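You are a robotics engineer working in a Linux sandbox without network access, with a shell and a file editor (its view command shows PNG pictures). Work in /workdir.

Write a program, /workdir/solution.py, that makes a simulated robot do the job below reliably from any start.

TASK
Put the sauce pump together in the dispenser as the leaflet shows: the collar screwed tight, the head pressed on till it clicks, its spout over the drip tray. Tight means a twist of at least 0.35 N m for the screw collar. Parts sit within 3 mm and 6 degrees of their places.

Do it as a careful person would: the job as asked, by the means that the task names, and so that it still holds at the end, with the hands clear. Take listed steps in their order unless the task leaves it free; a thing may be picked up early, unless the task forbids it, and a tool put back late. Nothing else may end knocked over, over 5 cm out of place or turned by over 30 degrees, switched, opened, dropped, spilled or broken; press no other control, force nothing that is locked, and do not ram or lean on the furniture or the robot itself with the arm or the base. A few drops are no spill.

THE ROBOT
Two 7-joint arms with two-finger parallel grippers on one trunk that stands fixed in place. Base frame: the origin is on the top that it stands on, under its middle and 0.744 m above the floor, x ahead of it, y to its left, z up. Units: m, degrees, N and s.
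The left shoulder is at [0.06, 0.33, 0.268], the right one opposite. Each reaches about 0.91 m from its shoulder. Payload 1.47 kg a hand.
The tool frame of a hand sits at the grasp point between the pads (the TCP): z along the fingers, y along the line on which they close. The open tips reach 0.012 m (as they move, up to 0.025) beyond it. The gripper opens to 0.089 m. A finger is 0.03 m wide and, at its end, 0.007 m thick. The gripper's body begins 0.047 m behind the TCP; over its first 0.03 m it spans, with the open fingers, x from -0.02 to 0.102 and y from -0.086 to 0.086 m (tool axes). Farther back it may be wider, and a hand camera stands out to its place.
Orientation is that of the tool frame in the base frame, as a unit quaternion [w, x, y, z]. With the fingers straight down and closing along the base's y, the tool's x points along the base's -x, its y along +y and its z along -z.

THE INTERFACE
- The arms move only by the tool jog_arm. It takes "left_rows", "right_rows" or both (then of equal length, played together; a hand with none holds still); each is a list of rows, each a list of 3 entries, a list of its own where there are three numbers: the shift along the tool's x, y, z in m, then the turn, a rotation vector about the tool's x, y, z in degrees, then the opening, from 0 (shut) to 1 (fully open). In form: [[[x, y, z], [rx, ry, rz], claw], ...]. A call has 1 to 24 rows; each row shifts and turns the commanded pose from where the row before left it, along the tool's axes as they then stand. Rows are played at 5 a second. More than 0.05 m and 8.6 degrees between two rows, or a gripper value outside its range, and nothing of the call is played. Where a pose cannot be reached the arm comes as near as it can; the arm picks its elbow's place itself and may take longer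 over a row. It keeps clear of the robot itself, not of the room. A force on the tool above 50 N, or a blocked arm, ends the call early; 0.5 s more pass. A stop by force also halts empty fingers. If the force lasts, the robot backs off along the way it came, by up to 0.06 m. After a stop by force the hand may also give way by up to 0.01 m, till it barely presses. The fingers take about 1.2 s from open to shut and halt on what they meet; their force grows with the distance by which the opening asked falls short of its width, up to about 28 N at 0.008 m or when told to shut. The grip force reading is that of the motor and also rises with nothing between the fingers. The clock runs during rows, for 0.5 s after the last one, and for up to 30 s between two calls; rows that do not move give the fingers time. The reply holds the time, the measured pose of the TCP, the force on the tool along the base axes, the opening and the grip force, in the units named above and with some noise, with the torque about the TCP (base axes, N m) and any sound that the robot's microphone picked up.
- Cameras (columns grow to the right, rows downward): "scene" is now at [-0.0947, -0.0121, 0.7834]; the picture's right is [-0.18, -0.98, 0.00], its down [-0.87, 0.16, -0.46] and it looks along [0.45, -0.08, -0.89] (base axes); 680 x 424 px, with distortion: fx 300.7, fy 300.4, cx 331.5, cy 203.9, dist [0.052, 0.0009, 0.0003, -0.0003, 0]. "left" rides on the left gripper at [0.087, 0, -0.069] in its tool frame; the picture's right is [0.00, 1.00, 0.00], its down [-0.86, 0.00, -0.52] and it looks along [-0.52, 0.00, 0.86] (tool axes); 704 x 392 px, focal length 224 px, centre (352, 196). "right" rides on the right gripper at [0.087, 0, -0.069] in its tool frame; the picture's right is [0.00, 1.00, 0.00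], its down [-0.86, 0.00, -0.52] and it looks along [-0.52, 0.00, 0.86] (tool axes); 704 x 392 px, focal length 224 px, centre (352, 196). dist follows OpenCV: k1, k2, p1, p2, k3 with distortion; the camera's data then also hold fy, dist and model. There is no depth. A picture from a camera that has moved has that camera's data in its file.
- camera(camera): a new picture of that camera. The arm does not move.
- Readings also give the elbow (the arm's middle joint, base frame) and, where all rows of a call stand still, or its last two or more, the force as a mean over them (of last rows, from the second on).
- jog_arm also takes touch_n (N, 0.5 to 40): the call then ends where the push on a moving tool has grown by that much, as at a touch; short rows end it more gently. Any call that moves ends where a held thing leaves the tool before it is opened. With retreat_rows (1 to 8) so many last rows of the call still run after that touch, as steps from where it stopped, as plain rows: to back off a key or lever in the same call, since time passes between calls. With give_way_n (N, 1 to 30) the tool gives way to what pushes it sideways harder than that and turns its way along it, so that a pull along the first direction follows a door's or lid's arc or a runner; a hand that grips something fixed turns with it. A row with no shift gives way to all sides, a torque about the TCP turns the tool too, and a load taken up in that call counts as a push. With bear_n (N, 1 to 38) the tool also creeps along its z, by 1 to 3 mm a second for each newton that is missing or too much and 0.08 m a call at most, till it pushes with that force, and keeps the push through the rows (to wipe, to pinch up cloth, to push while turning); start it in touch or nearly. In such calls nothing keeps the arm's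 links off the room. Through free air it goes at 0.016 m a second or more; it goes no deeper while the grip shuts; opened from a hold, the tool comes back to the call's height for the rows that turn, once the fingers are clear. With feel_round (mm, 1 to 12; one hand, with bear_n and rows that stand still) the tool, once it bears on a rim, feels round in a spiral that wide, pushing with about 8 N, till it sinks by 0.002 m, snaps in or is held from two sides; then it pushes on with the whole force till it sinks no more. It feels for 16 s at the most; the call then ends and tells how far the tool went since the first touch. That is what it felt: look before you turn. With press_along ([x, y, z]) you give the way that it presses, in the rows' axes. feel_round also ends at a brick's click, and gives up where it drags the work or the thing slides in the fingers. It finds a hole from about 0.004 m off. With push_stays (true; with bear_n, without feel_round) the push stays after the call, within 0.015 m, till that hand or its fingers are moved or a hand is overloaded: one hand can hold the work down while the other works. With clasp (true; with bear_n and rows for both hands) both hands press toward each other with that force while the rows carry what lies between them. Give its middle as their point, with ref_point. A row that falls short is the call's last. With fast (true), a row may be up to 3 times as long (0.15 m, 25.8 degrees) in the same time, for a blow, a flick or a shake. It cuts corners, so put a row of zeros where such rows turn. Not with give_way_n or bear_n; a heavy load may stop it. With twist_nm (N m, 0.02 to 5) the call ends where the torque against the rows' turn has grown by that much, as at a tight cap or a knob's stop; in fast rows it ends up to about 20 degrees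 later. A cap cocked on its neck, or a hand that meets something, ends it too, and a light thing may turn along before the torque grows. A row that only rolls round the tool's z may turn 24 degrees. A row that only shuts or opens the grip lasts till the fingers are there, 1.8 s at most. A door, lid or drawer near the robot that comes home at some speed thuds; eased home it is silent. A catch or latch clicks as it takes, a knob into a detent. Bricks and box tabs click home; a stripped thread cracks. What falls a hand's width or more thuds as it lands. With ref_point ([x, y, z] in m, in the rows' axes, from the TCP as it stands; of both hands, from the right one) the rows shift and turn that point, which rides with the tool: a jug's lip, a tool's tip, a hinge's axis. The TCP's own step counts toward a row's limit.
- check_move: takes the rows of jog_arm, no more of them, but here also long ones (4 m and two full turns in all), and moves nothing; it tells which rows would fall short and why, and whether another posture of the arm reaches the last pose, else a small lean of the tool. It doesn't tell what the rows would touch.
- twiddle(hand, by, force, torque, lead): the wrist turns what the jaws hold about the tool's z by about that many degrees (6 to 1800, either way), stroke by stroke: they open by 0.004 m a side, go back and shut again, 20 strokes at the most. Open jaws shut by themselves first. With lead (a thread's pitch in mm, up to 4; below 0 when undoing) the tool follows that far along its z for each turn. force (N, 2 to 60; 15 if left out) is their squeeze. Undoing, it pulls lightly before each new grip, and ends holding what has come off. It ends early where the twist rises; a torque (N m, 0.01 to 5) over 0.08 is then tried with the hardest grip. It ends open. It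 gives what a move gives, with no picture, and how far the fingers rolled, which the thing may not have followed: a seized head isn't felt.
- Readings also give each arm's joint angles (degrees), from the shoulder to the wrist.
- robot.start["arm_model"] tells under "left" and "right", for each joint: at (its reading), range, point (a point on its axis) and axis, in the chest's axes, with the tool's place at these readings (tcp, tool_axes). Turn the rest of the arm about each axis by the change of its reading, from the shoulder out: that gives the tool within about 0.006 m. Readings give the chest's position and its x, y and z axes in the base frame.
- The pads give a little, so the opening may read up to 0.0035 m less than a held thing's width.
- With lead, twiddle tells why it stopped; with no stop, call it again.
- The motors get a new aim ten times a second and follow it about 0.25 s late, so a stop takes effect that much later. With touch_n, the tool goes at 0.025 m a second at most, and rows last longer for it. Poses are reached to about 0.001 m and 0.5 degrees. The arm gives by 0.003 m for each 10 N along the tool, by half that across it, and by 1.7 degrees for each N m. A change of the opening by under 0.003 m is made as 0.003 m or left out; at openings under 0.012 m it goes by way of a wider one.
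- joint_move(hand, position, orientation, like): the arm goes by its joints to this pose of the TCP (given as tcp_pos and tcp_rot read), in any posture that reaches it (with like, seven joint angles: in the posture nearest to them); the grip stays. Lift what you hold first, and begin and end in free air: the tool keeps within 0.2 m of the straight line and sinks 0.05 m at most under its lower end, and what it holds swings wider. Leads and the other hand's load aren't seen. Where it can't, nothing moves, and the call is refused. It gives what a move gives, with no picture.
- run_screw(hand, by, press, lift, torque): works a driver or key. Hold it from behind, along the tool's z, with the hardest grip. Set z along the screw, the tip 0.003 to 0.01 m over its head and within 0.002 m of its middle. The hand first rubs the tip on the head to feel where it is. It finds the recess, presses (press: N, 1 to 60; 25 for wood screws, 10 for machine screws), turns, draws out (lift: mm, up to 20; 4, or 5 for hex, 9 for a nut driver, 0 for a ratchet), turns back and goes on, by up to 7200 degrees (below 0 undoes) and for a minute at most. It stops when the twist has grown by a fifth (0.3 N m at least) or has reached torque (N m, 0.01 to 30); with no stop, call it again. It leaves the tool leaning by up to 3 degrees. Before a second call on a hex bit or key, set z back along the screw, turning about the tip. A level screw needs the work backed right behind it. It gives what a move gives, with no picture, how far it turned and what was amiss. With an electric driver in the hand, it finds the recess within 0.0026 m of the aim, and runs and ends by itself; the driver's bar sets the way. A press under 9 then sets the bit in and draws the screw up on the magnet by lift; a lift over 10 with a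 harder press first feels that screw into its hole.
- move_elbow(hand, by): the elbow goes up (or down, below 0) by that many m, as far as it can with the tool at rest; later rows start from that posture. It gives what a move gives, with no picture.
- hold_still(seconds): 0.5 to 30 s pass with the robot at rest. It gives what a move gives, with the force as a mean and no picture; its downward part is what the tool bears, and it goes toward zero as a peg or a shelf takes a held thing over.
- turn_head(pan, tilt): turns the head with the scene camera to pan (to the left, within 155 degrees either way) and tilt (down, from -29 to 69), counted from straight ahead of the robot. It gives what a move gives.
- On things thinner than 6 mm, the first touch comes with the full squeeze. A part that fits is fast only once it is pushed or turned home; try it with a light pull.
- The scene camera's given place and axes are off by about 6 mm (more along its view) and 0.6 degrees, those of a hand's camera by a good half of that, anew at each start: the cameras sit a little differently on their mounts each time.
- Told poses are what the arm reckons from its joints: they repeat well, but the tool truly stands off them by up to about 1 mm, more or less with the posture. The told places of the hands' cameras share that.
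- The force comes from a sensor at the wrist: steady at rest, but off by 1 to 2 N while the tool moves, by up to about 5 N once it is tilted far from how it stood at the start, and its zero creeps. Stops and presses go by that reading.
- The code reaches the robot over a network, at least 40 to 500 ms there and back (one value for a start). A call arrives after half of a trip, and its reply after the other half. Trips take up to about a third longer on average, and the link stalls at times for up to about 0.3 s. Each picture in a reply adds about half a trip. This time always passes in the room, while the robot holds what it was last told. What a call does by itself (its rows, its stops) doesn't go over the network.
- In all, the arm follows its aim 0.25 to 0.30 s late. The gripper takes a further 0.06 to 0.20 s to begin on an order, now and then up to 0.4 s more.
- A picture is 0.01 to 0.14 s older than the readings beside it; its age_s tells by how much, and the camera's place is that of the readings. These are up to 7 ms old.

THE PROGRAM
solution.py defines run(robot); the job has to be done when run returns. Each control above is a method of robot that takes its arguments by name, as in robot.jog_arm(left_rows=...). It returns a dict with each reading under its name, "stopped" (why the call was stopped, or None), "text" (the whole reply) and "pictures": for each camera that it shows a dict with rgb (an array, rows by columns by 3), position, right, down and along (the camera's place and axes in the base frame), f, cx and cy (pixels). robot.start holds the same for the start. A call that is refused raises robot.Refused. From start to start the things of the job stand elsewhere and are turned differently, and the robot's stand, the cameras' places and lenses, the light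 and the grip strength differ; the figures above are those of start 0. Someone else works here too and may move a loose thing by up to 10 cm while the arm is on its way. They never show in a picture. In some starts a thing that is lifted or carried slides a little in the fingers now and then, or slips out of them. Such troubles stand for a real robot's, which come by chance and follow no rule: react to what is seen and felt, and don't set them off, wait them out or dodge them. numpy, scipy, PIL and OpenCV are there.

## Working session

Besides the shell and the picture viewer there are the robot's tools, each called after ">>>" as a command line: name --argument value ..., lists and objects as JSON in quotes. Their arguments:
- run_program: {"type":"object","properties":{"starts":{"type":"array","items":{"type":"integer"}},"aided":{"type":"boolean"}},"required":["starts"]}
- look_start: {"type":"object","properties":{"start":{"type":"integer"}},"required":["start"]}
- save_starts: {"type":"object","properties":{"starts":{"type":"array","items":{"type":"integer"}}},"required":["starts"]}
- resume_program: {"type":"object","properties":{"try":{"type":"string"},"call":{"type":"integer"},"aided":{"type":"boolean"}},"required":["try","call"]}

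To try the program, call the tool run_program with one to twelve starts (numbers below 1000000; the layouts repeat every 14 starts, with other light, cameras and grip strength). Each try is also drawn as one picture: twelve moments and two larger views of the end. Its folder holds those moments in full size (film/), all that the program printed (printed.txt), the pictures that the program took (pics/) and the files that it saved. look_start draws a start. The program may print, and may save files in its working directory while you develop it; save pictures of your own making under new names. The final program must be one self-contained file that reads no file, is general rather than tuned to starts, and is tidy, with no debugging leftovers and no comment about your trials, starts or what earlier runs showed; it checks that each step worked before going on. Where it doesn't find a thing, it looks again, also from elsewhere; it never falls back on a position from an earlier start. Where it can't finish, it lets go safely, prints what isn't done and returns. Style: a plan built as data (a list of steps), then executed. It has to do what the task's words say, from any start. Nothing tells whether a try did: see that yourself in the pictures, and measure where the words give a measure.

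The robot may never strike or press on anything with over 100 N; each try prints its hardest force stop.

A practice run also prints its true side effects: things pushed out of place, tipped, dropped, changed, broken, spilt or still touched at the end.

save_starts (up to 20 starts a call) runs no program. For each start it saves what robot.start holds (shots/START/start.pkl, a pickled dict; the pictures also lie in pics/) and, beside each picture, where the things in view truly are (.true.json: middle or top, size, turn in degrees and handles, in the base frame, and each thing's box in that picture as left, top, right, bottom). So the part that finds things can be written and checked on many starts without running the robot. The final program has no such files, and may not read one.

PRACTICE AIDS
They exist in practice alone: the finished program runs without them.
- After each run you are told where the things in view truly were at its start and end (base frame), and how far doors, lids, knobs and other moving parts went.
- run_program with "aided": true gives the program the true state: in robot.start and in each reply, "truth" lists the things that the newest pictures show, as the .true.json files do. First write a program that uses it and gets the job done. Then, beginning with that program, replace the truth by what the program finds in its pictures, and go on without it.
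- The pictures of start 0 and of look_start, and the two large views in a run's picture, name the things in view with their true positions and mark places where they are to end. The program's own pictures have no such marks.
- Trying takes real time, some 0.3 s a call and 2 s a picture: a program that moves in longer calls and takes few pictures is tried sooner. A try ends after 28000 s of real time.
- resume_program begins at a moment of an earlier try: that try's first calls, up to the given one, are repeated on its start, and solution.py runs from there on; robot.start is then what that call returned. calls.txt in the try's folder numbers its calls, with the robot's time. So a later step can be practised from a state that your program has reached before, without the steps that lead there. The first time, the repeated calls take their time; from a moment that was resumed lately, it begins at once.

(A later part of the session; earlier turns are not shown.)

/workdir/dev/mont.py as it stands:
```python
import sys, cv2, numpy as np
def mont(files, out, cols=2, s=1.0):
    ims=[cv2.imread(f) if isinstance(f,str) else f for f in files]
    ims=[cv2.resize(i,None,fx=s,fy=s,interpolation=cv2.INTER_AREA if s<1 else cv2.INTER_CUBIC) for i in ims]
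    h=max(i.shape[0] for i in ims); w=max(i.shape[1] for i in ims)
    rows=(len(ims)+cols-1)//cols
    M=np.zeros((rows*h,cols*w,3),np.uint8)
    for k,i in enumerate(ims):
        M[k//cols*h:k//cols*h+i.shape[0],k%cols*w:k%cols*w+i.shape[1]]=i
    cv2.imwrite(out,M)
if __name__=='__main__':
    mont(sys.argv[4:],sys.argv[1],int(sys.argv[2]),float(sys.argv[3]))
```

View /workdir/v/a.png

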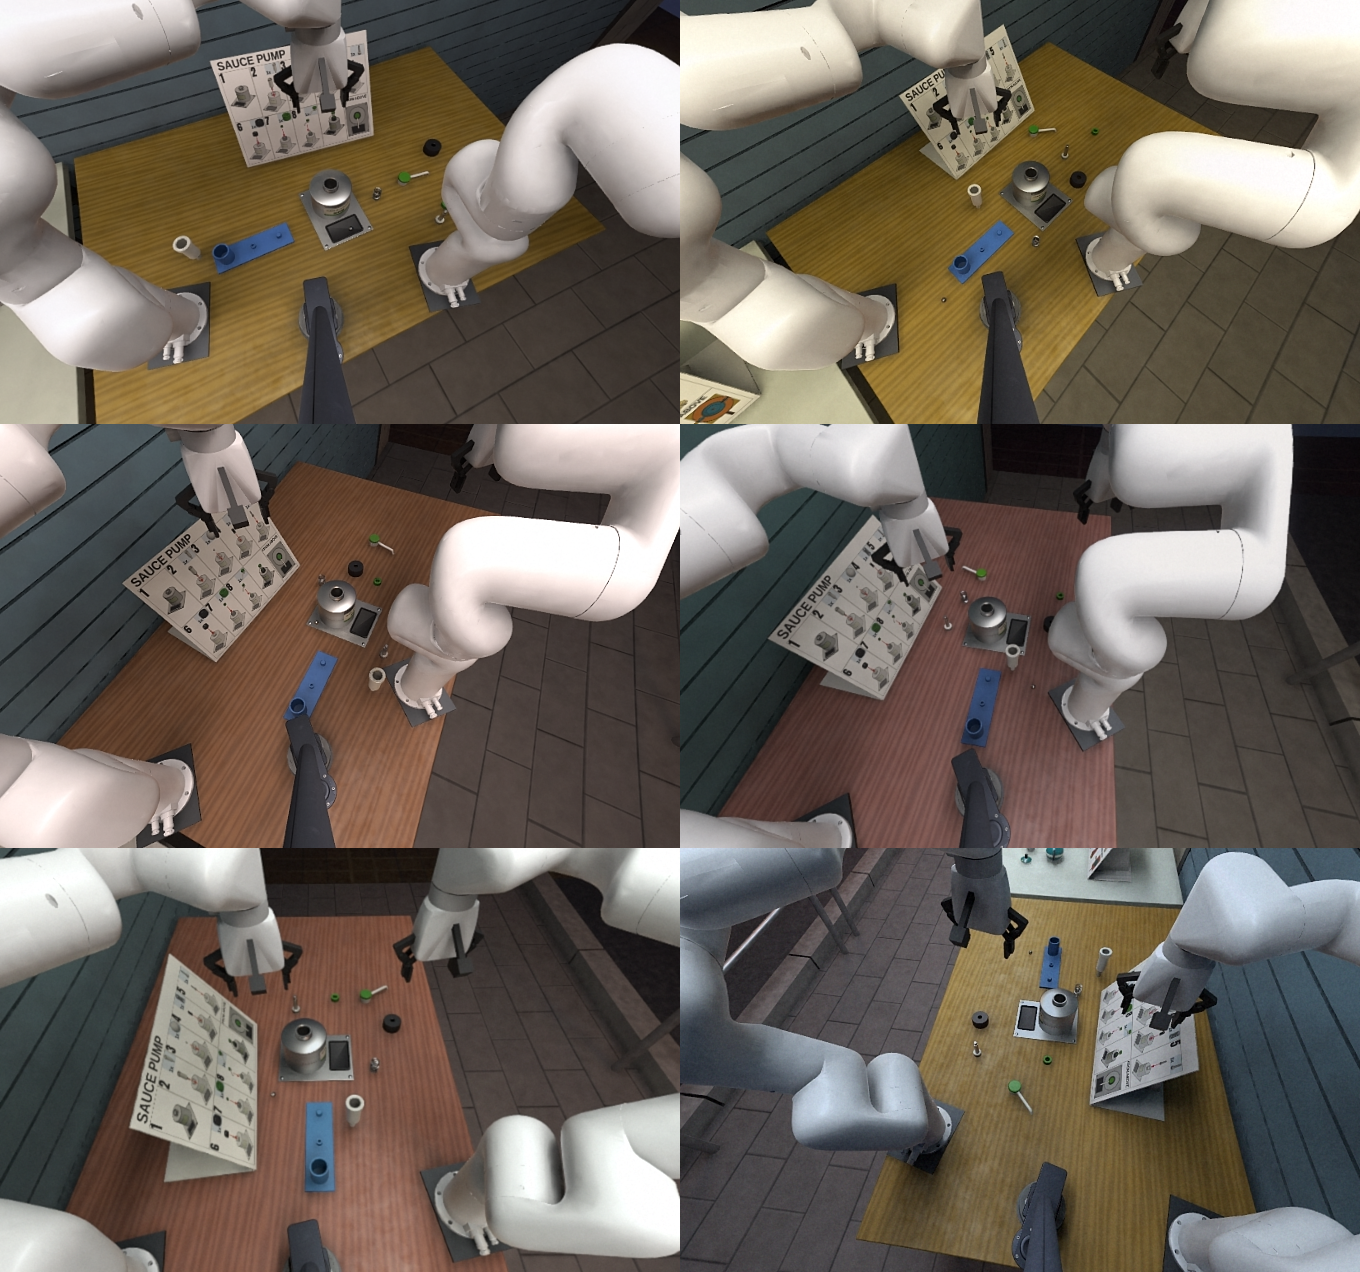

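View /workdir/v/b.png

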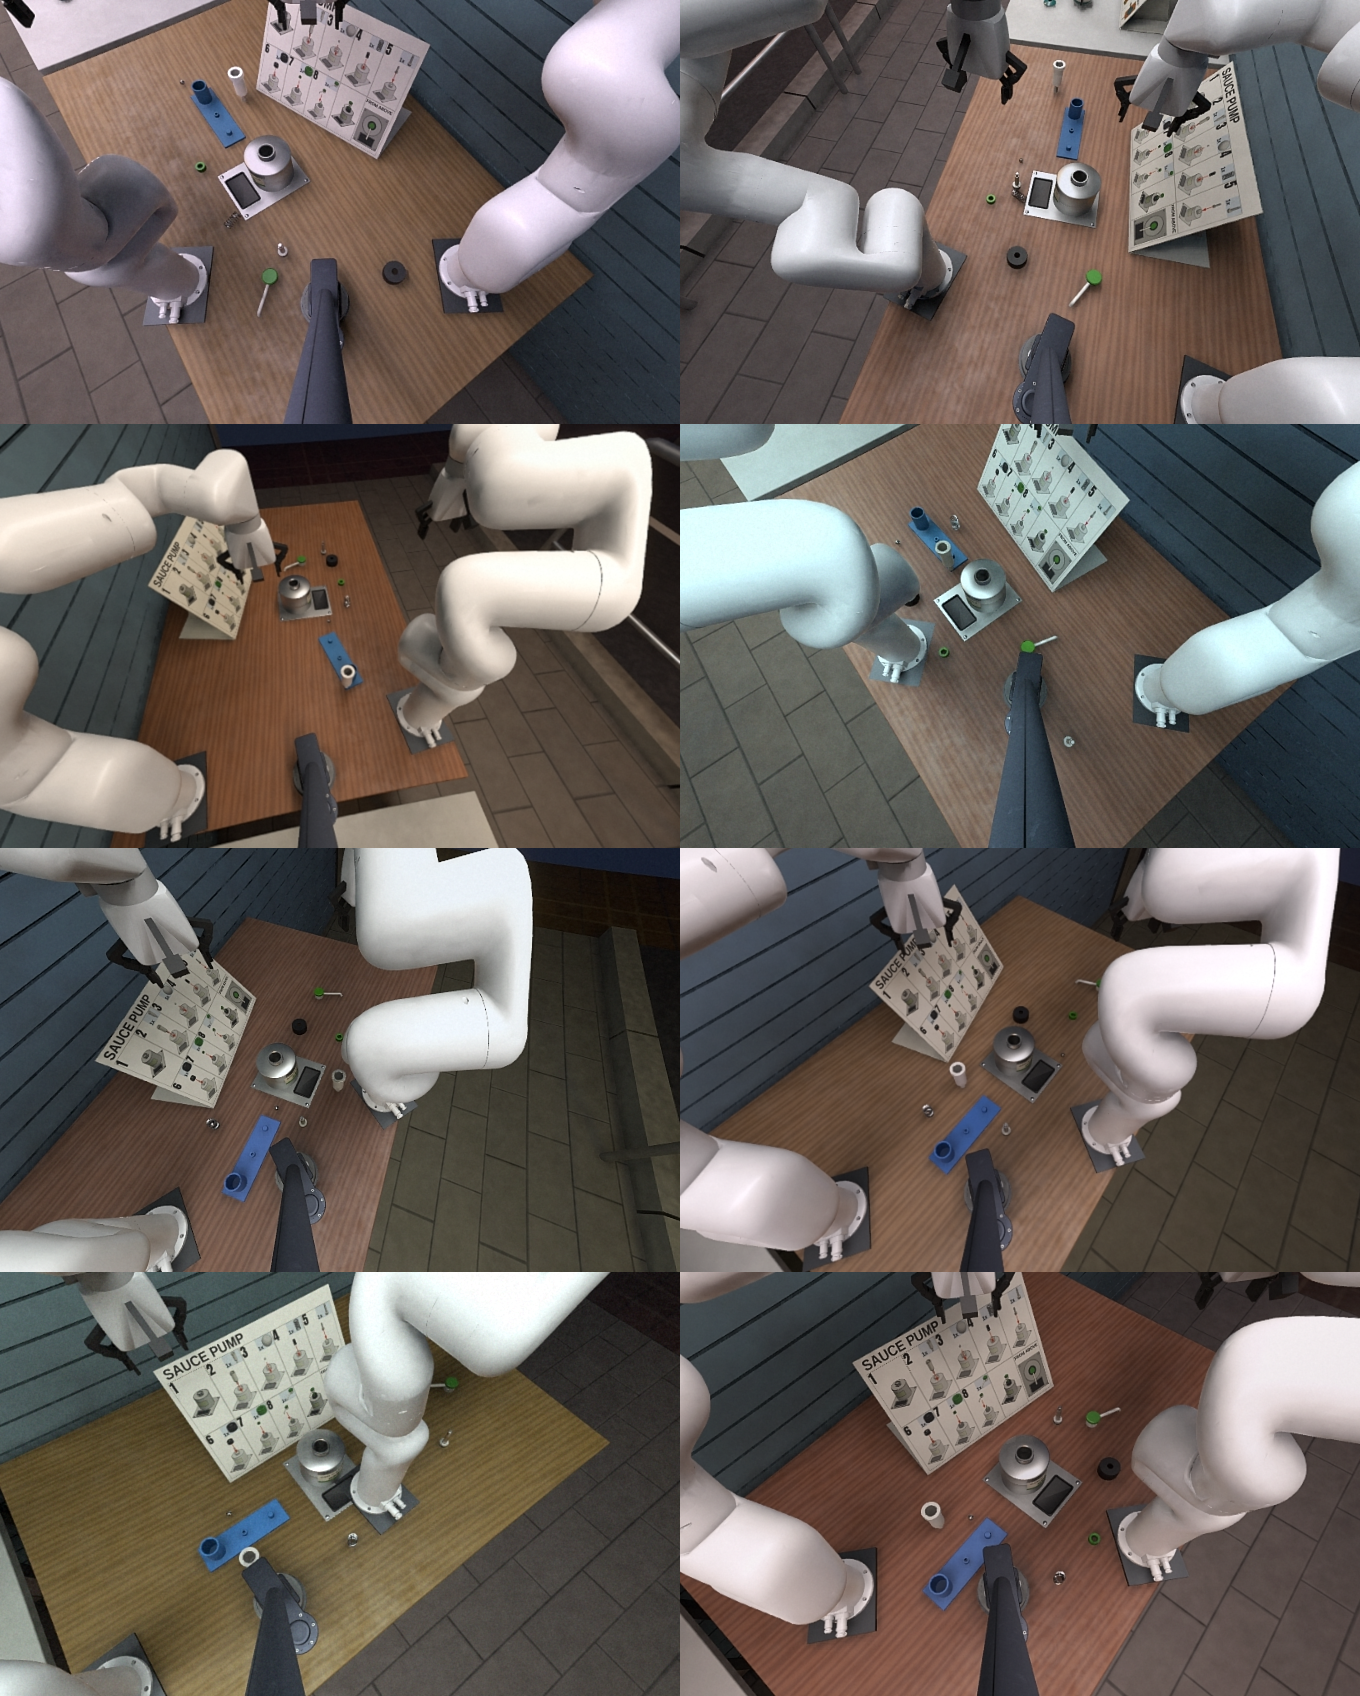

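```bash
cd /workdir; cat > dev/base.py <<'E'
import numpy as np, cv2, pickle, time
from scipy.spatial.transform import Rotation as Rot
def q2R(q): return Rot.from_quat([q[1],q[2],q[3],q[0]]).as_matrix()
def R2q(R):
    q=Rot.from_matrix(R).as_quat(); return [float(q[3]),float(q[0]),float(q[1]),float(q[2])]
def Rz(a): return Rot.from_euler('z',a,degrees=True).as_matrix()
def Ry(a): return Rot.from_euler('y',a,degrees=True).as_matrix()
def Rx(a): return Rot.from_euler('x',a,degrees=True).as_matrix()
DOWN=np.diag([-1.,1,-1])
def down(yaw,pitch=0): return Rz(yaw)@DOWN@Ry(pitch)
class Bot:
    def __init__(s,robot):
        s.r=robot; s.last=robot.start; s.claw={'left':1.,'right':1.}; s.n=0
        for h in s.claw:
            w=s.last[h+'_gripper_width']
            if w<0.085: s.claw[h]=0.
    def pose(s,h): return np.array(s.last[h+'_tcp_pos']),q2R(s.last[h+'_tcp_rot'])
    def call(s,name,**k):
        t=time.time()
        r=getattr(s.r,name)(**k)
        if 'left_tcp_pos' in r: s.last=r
        return r
    def rows(s,h,p,R,step=0.04,ang=8,claw=None):
        p0,R0=s.pose(h); p=np.array(p,float)
        rv=Rot.from_matrix(R0.T@R).as_rotvec(degrees=True)
        n=int(max(1,np.ceil(np.linalg.norm(p-p0)/step),np.ceil(np.linalg.norm(rv)/ang)))
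        out=[];Rc=R0
        for i in range(n):
            out.append([(Rc.T@(p-p0)/n).tolist(),(rv/n).tolist(),s.claw[h] if claw is None else claw])
            Rc=Rc@Rot.from_rotvec(rv/n,degrees=True).as_matrix()
        return out
    def go(s,h,p,R,step=0.04,**k):
        rows=s.rows(h,p,R,step)
        for i in range(0,len(rows),24):
            r=s.call('jog_arm',**{h+'_rows':rows[i:i+24]},**k)
            if r['stopped']: print('STOP',r['stopped']); break
        return r
    def grip(s,h,c,n=1):
        s.claw[h]=c
        return s.call('jog_arm',**{h+'_rows':[[[0,0,0],[0,0,0],c]]*n})
    def snap(s,cam,name):
        r=s.r.camera(camera=cam); pic=r['pictures'][cam]
        cv2.imwrite(name+'.png',pic['rgb'][:,:,::-1])
        pickle.dump(dict(pic=pic,last={k:v for k,v in s.last.items() if k!='pictures'}),open(name+'.pkl','wb'))
        return pic
def look_pose(target,dist,yaw,pitch):
    R=down(yaw,pitch); al=R@np.array([-0.5157,0,0.8567]); c=np.array(target)-dist*al
    return c-R@np.array([0.087,0,-0.069]),R
E
cat dev/base.py > solution.py; cat >> solution.py <<'E'
def run(robot):
    b=Bot(robot)
    print(robot.start.keys()); print(robot.start.get('truth'))
    print([m for m in dir(robot) if not m.startswith('_')])
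    c=np.array([0.585,-0.045,0.135]); u=Rz(8)@np.array([0,1,0])
    p,R=look_pose(c,0.27,8,-25); print(p)
    print(robot.check_move(left_rows=b.rows('left',p,R,4,720))['text'])
    t=time.time();r=b.go('left',p,R); print(r['text'], r['pictures'].keys(),time.time()-t); print({k:v for k,v in r.items() if k not in('pictures','text')})
    t=time.time();b.snap('left','leaf0');print(time.time()-t)
    for i,(dy,dz) in enumerate([(0.12,0.055),(0,0.055),(-0.12,0.055),(-0.12,-0.05),(0,-0.05),(0.12,-0.05)]):
        p,R=look_pose(c+dy*u+np.array([dz*0.45,0,dz*0.9]),0.18,8,-15); print(p)
        b.go('left',p,R); b.snap('left',f'leaf{i+1}')
    r=robot.camera(camera='scene'); print(r.keys(), r['text'])
E
```

```text
(no output)
```

>>> run_program --starts '[0]' --aided true

```text
start 0: the program ran to its end; ended at 11 s after 16 calls; force stops 0; side effects: none; picture: runs/002_start0/film.png
truly, at the start (base frame, m): pump barrel middle [0.212, 0.294, 0.049], turned 155.0 degrees; valve ball middle [0.214, -0.119, 0.01], turned 26.0 degrees; pump spring middle [0.304, -0.215, 0.017], turned -61.0 degrees; pump plunger middle [0.199, -0.37, 0.028], turned -49.0 degrees; portion ring middle [0.243, -0.406, 0.003], turned 4.0 degrees; screw collar middle [0.441, -0.43, 0.01], turned 79.0 degrees; pump head middle [0.349, -0.343, 0.01], turned 7.0 degrees; sauce pump leaflet middle [0.6, -0.043, 0.128], turned -82.0 degrees; drying stand middle [0.213, 0.149, 0.027], turned -75.0 degrees
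truly, at the end (base frame, m): pump barrel middle [0.212, 0.294, 0.049], turned 155.0 degrees; valve ball middle [0.214, -0.119, 0.01], turned 26.0 degrees; pump spring middle [0.304, -0.215, 0.017], turned -61.0 degrees; pump plunger middle [0.199, -0.37, 0.028], turned -49.0 degrees; portion ring middle [0.243, -0.406, 0.003], turned 4.0 degrees; screw collar middle [0.441, -0.43, 0.01], turned 79.0 degrees; pump head middle [0.349, -0.343, 0.01], turned 7.0 degrees; sauce pump leaflet middle [0.6, -0.043, 0.128], turned -82.0 degrees; drying stand middle [0.213, 0.149, 0.027], turned -75.0 degrees
: None, 'time': 1.5, 'left_tcp_pos': [0.47, -0.0617, 0.2603], 'left_tcp_rot': [0.216, -0.067, 0.974, 0.017], 'left_force': [-0.2, -0.7, -0.1], 'left_ft_torque': [0.09, -0.04, 0.04], 'left_gripper_width': 0.0887, 'left_grasp_force': 0.0, 'left_joint angles': [49.6, 8.1, 1.2, 107.1, -26.6, 54.3, -107.7], 'left_elbow': [0.12, 0.258, 0.551], 'right_tcp_pos': [0.0742, -0.7301, 0.3121], 'right_tcp_rot': [0.002, 0.001, 1.0, 0.0], 'right_force': [0.0, -0.1, -0.1], 'right_ft_torque': [0.01, 0.0, 0.0], 'right_gripper_width': 0.0887, 'right_grasp_force': 0.1, 'right_joint angles': [-83.2, -15.4, -4.2, 119.0, -1.0, 76.4, 93.0], 'right_elbow': [0.0531, -0.3041, 0.564], "left joints allow a turn about the tool's z of": [70.0, -280.0], 'chest position': [-0.0001, 0.0001, 0.268], 'chest axes': [[1.0, 0.0, 0.0], [0.0, 1.0, 0.0], [0.0, 0.0, 1.0]], 'head pan, tilt': [-10.5, 62.5], 'truth': [{'name': 'pump barrel', 'centre': [0.212, 0.294, 0.049], 'size': [0.039, 0.039, 0.107], 'yaw': 155.0, 'tilt': 0, 'foot_top_z': [-0.004, 0.103]}, {'name': 'valve ball', 'centre': [0.214, -0.119, 0.01], 'size': [0.014, 0.014, 0.014], 'yaw': 26.0, 'tilt': 127, 'foot_top_z': [-0.002, 0.021]}, {'name': 'pump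 spring', 'centre': [0.304, -0.215, 0.017], 'size': [0.022, 0.021, 0.042], 'yaw': -61.0, 'tilt': 0, 'foot_top_z': [-0.004, 0.038]}, {'name': 'pump plunger', 'centre': [0.199, -0.37, 0.028], 'size': [0.023, 0.023, 0.065], 'yaw': -49.0, 'tilt': 0, 'foot_top_z': [-0.004, 0.061]}, {'name': 'portion ring', 'centre': [0.243, -0.406, 0.003], 'size': [0.025, 0.025, 0.014], 'yaw': 4.0, 'tilt': 0, 'foot_top_z': [-0.004, 0.01]}, {'name': 'screw collar', 'centre': [0.441, -0.43, 0.01], 'size': [0.052, 0.052, 0.028], 'yaw': 79.0, 'tilt': 0, 'foot_top_z': [-0.004, 0.024]}, {'name': 'pump head', 'centre': [0.349, -0.343, 0.01], 'size': [0.036, 0.105, 0.029], 'yaw': 7.0, 'tilt': 0, 'foot_top_z': [-0.004, 0.025]}, {'name': 'sauce pump leaflet', 'centre': [0.6, -0.043, 0.128], 'size': [0.42, 0.193, 0.265], 'yaw': -82.0, 'tilt': 0, 'foot_top_z': [-0.004, 0.261]}, {'name': 'drying stand', 'centre': [0.213, 0.149, 0.027], 'size': [0.21, 0.064, 0.062], 'yaw': -75.0, 'tilt': 0, 'foot_top_z': [-0.004, 0.058]}]}
0.5111587047576904
[0.56563819 0.0699798  0.2652948 ]
[ 0.58233896 -0.04885237  0.2652948 ]
[ 0.59903974 -0.16768454  0.2652948 ]
[ 0.55178974 -0.16768454  0.1707948 ]
[ 0.53508896 -0.04885237  0.1707948 ]
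[0.51838819 0.0699798  0.1707948 ]
dict_keys(['stopped', 'text', 'taken', 'truth', 'pictures']) taken
```

```bash
cd /workdir; ls runs/002_start0 runs/002_start0/*/; head -c 2500 runs/002_start0/printed.txt | tail -c 1200; cat runs/002_start0/calls.txt | cut -c1-200; python3 dev/mont.py v/a.png 2 1 runs/002_start0/leaf*.png
```

```text
runs/002_start0:
calls.txt
film
film.png
leaf0.pkl
leaf0.png
leaf1.pkl
leaf1.png
leaf2.pkl
leaf2.png
leaf3.pkl
leaf3.png
leaf4.pkl
leaf4.png
leaf5.pkl
leaf5.png
leaf6.pkl
leaf6.png
pics
printed.txt
solution.py

runs/002_start0/film/:
00_0s.png
01_0s.png
02_6s.png
03_6s.png
04_6s.png
05_6s.png
06_11s.png
07_11s.png
08_11s.png
09_11s.png
10_11s.png
11_11s.png

runs/002_start0/pics/:
000_left.json
000_left.png
000_right.json
000_right.png
000_scene.json
000_scene.png
003_left.json
003_left.png
005_left.json
005_left.png
007_left.json
007_left.png
010_left.json
010_left.png
012_left.json
012_left.png
014_left.json
014_left.png
016_left.json
016_left.png
017_scene.json
017_scene.png
ead', 'centre': [0.349, -0.343, 0.01], 'size': [0.036, 0.105, 0.029], 'yaw': 7.0, 'tilt': 0, 'foot_top_z': [-0.004, 0.025]}, {'name': 'sauce pump leaflet', 'centre': [0.6, -0.043, 0.128], 'size': [0.42, 0.193, 0.265], 'yaw': -82.0, 'tilt': 0, 'foot_top_z': [-0.004, 0.261]}, {'name': 'drying stand', 'centre': [0.213, 0.149, 0.027], 'size': [0.21, 0.064, 0.062], 'yaw': -75.0, 'tilt': 0, 'foot_top_z': [-0.004, 0.058]}]
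['Refused', 'start']
[ 0.47018895 -0.06113564  0.26002476]
every row is in reach
time: 1.5
left_tcp_pos: [0.47, -0.0617, 0.2603]
left_tcp_rot: [0.216, -0.067, 0.974, 0.017]
left_force: [-0.2, -0.7, -0.1]
left_ft_torque: [0.09, -0.04, 0.04]
left_gripper_width: 0.0887
left_grasp_force: 0.0
left_joint angles: [49.6, 8.1, 1.2, 107.1, -26.6, 54.3, -107.7]
left_elbow: [0.12, 0.258, 0.551]
right_tcp_pos: [0.0742, -0.7301, 0.3121]
right_tcp_rot: [0.002, 0.001, 1.0, 0.0]
right_force: [0.0, -0.1, -0.1]
right_ft_torque: [0.01, 0.0, 0.0]
right_gripper_width: 0.0887
right_grasp_force: 0.1
right_joint angles: [-83.2, -15.4, -4.2, 119.0, -1.0, 76.4, 93.0]
right_elbow: [0.0531, -0.3041, 0.564]
left joints allow a turn about the tool's z of: [70.0, -280.0]
chest position: [-0.0001, 0.001 0.1 s check_move
2 1.5 s jog_arm
3 1.6 s camera
4 3.3 s jog_arm
5 3.4 s camera
6 4.7 s jog_arm
7 4.7 s camera
8 6.5 s jog_arm
9 6.6 s camera
10 8.0 s jog_arm
11 8.1 s camera
12 9.6 s jog_arm
13 9.7 s camera
14 11.1 s jog_arm
15 11.2 s camera
16 11.3 s camera
```

View /workdir/v/a.png

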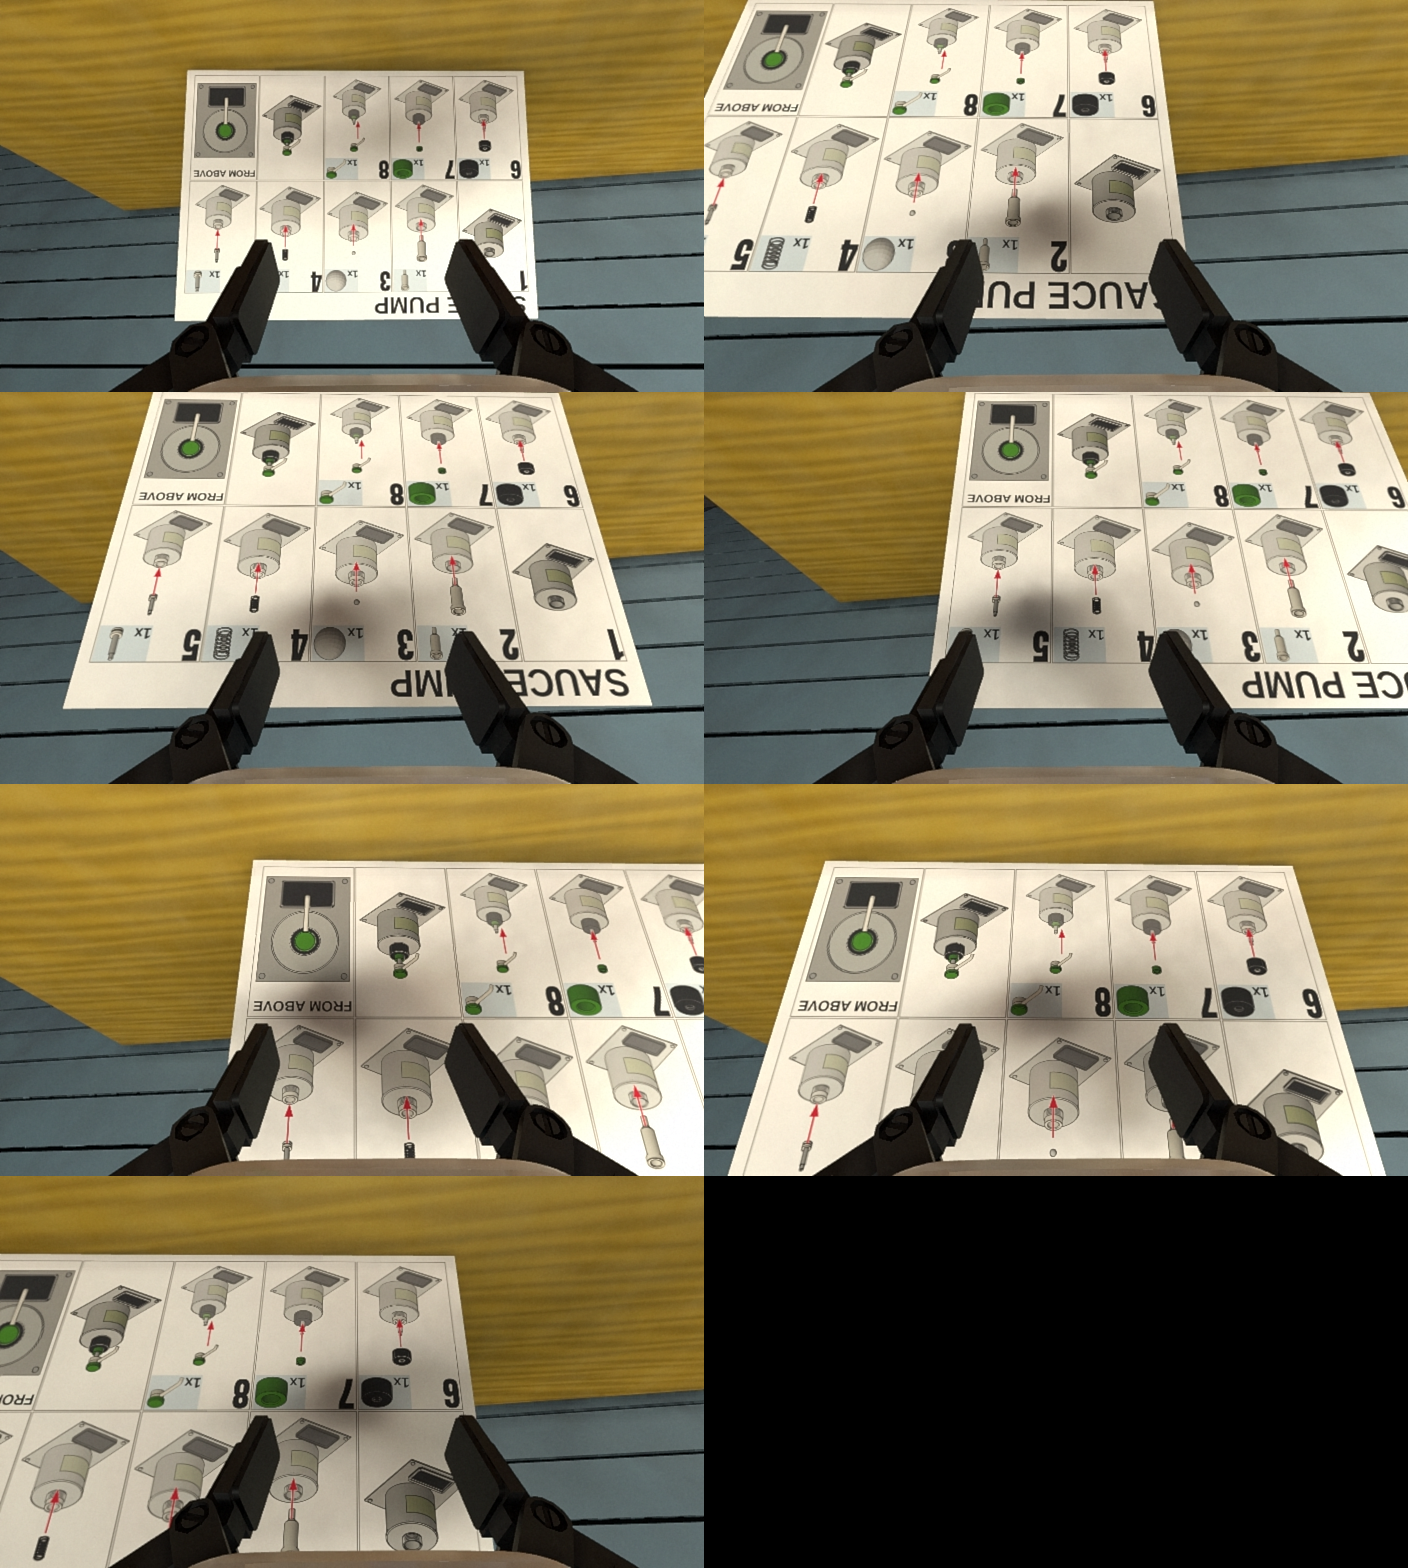

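View /workdir/runs/002_start0/film.png

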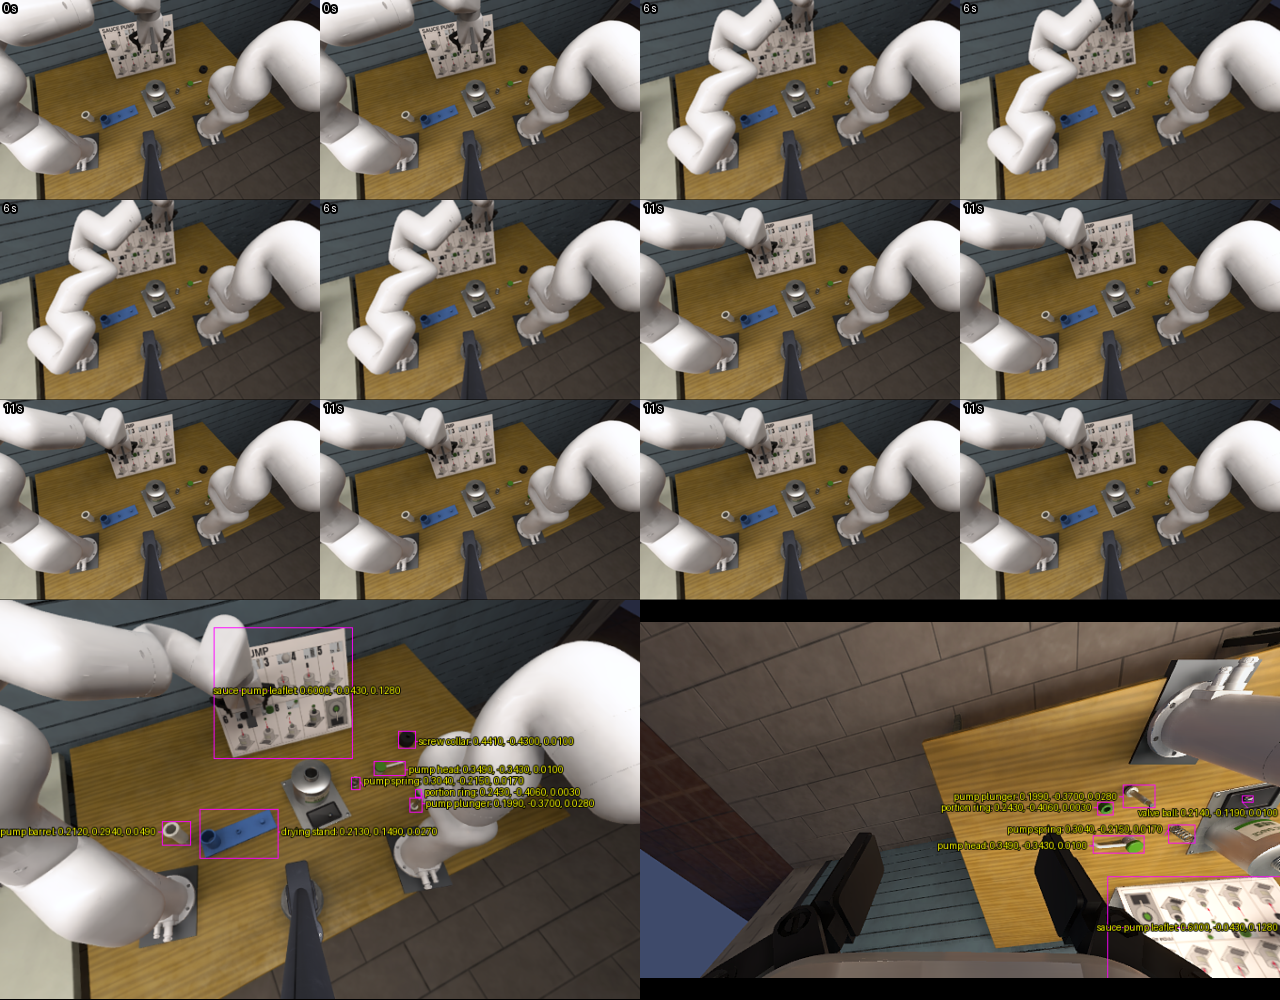

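```bash
cd /workdir; python3 - <<'E'
import cv2,numpy as np
a=cv2.imread('runs/002_start0/leaf5.png')[70:250,70:650][::-1,::-1]
b=cv2.imread('runs/002_start0/leaf2.png')[105:285,70:650][::-1,::-1]
cv2.imwrite('v/a.png',cv2.resize(np.vstack([b,a]),None,fx=2.6,fy=2.6,interpolation=cv2.INTER_CUBIC))
E
cat dev/base.py > solution.py; cat >> solution.py <<'E'
def run(robot):
    b=Bot(robot)
    T={t['name']:np.array(t['centre']) for t in robot.start['truth']}
    D=np.array([0.30,-0.085,0.13])
    def view(h,c,d,yaw,pitch,name):
        p,R=look_pose(c,d,yaw,pitch)
        print(name,p,robot.check_move(**{h+'_rows':b.rows(h,p,R,4,720)})['text'])
        b.go(h,p,R); b.snap(h,name)
    view('left',D,0.2,0,0,'d0')
    view('left',D,0.2,0,30,'d1')
    view('left',D,0.2,-40,0,'d2')
    view('left',D-[0,0,0.05],0.25,-40,-25,'d3')
    view('left',D,0.2,-80,0,'d4')
    b.go('left',[0.3,0.1,0.3],down(-80))
    b.go('left',[0.3,0.2,0.3],down(0))
    c=T['pump barrel']
    view('left',c+[0,0,0.05],0.19,0,0,'b0')
    b.go('left',[0.35,0.3,0.3],down(-90))
    view('left',c,0.24,-170,0,'b1')
    view('left',c,0.2,-170,-30,'b2')
    b.go('left',[0.35,0.3,0.3],down(-90))
    b.go('right',[0.3,-0.6,0.3],down(30))
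    for n in ['pump head','screw collar','pump spring','portion ring','pump plunger']:
        c=T[n]; k=n.split()[1]
        yaw={'head':60,'collar':30,'spring':70,'ring':130,'plunger':130}[k]
        p,R=look_pose(c,0.19,yaw,0)
        if k=='spring': p,R=look_pose(c,0.26,yaw,0)
        b.go('right',[p[0],p[1],0.22],R)
        b.go('right',p,R); b.snap('right',k+'0')
        b.go('right',[p[0],p[1],0.22],R)
E
```

```text
(no output)
```

View /workdir/v/a.png

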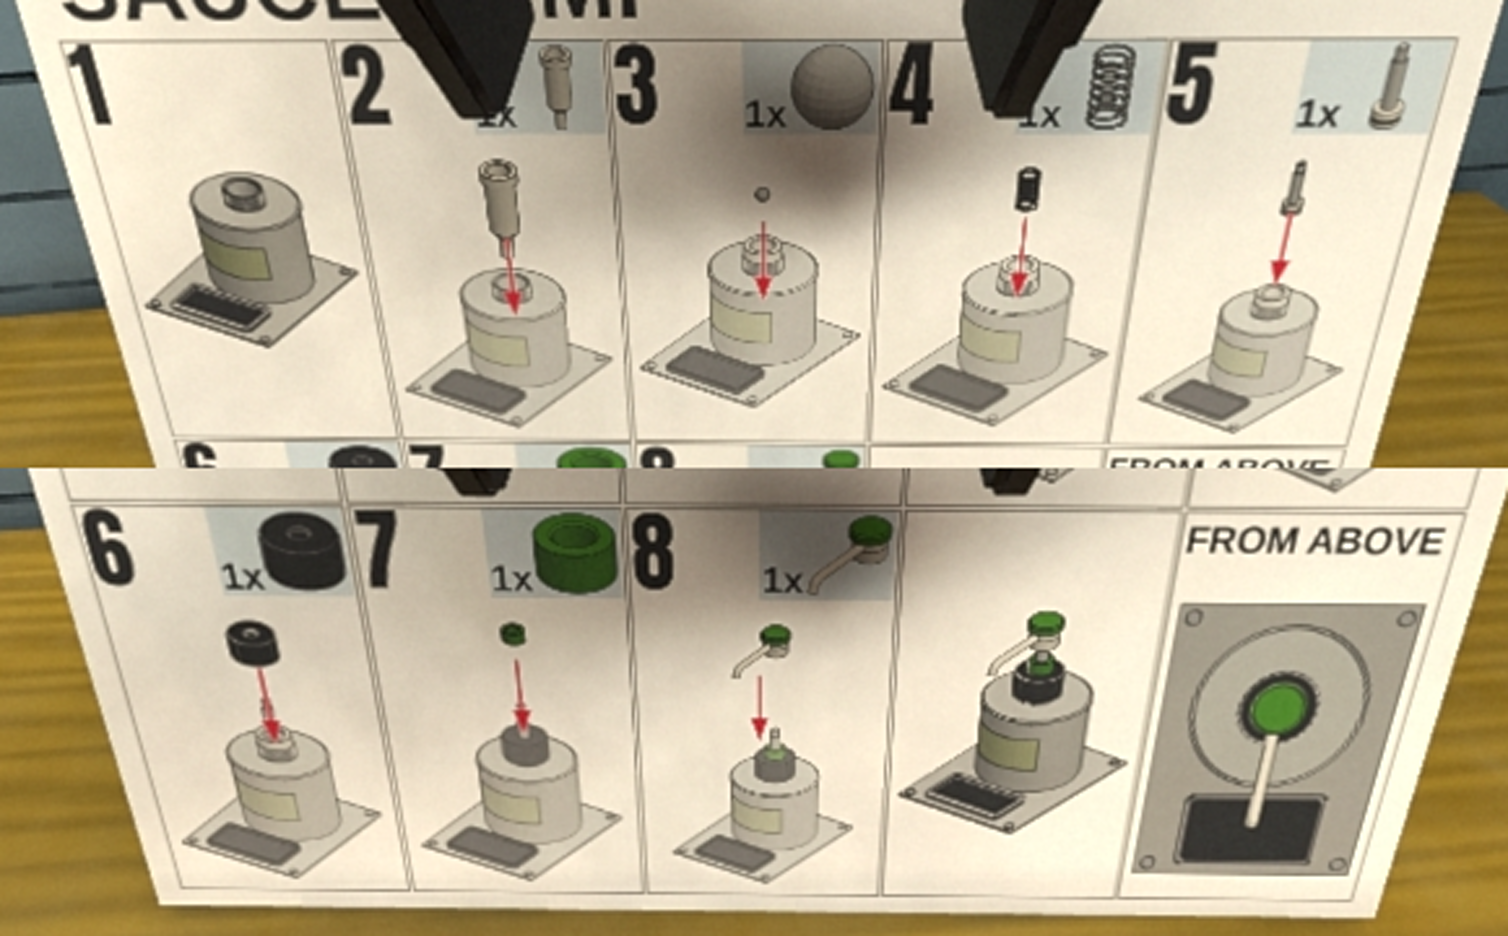

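>>> run_program --starts '[0]' --aided true

```text
start 0: the program ran to its end; ended at 50 s after 49 calls; force stops 0; side effects: none; picture: runs/003_start0/film.png
truly, at the start (base frame, m): pump barrel middle [0.212, 0.294, 0.049], turned 155.0 degrees; valve ball middle [0.214, -0.119, 0.01], turned 26.0 degrees; pump spring middle [0.304, -0.215, 0.017], turned -61.0 degrees; pump plunger middle [0.199, -0.37, 0.028], turned -49.0 degrees; portion ring middle [0.243, -0.406, 0.003], turned 4.0 degrees; screw collar middle [0.441, -0.43, 0.01], turned 79.0 degrees; pump head middle [0.349, -0.343, 0.01], turned 7.0 degrees; sauce pump leaflet middle [0.6, -0.043, 0.128], turned -82.0 degrees; drying stand middle [0.213, 0.149, 0.027], turned -75.0 degrees
truly, at the end (base frame, m): pump barrel middle [0.212, 0.294, 0.049], turned 155.0 degrees; pump spring middle [0.304, -0.215, 0.017], turned -61.0 degrees; pump plunger middle [0.199, -0.37, 0.028], turned -49.0 degrees; portion ring middle [0.243, -0.406, 0.003], turned 4.0 degrees; screw collar middle [0.441, -0.43, 0.01], turned 79.0 degrees; pump head middle [0.349, -0.343, 0.01], turned 7.0 degrees; drying stand middle [0.213, 0.149, 0.027], turned -75.0 degrees
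d0 [ 0.28386 -0.085    0.23234] every row is in reach
d1 [ 0.33719235 -0.085       0.22669904] every row is in reach
d2 [ 0.28763604 -0.07462541  0.23234   ] every row is in reach
d3 [ 0.22389306 -0.02113869  0.19385496] every row is in reach
d4 [ 0.29719732 -0.0691052   0.23234   ] every row is in reach
b0 [0.201017 0.294    0.192773] left hand would fall short: row 1 (row 1: the arm would meet the robot's body; short by 0.022 m and 0.0 degrees; no clear posture reaches the last pose from here; it does with the tool turned by [-21.0, 21.0, 0.0] degrees about the base axes)
b1 [0.24820941 0.3003847  0.185608  ] left hand would fall short: row 1 (row 1: the arm would meet the robot's body; short by 0.143 m and 75.0 degrees; another posture of the arm reaches the last pose)
b2 [0.27615791 0.30531277 0.12955904] left hand would fall short: row 1 (row 1: the arm would meet the robot's body; short by 0.176 m and 80.0 degrees; another posture of the arm reaches the last pose)
```

```bash
cd /workdir; r=runs/003_start0; python3 dev/mont.py v/a.png 2 1 $r/d?.png $r/b?.png;  python3 - <<'E'
import cv2,sys
sys.path.insert(0,'dev')
from mont import mont
mont([cv2.imread(f'runs/003_start0/{k}0.png')[100:280,230:480] for k in ['head','collar','spring','ring','plunger']],'v/b.png',3,2)
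E
```

```text
(no output)
```

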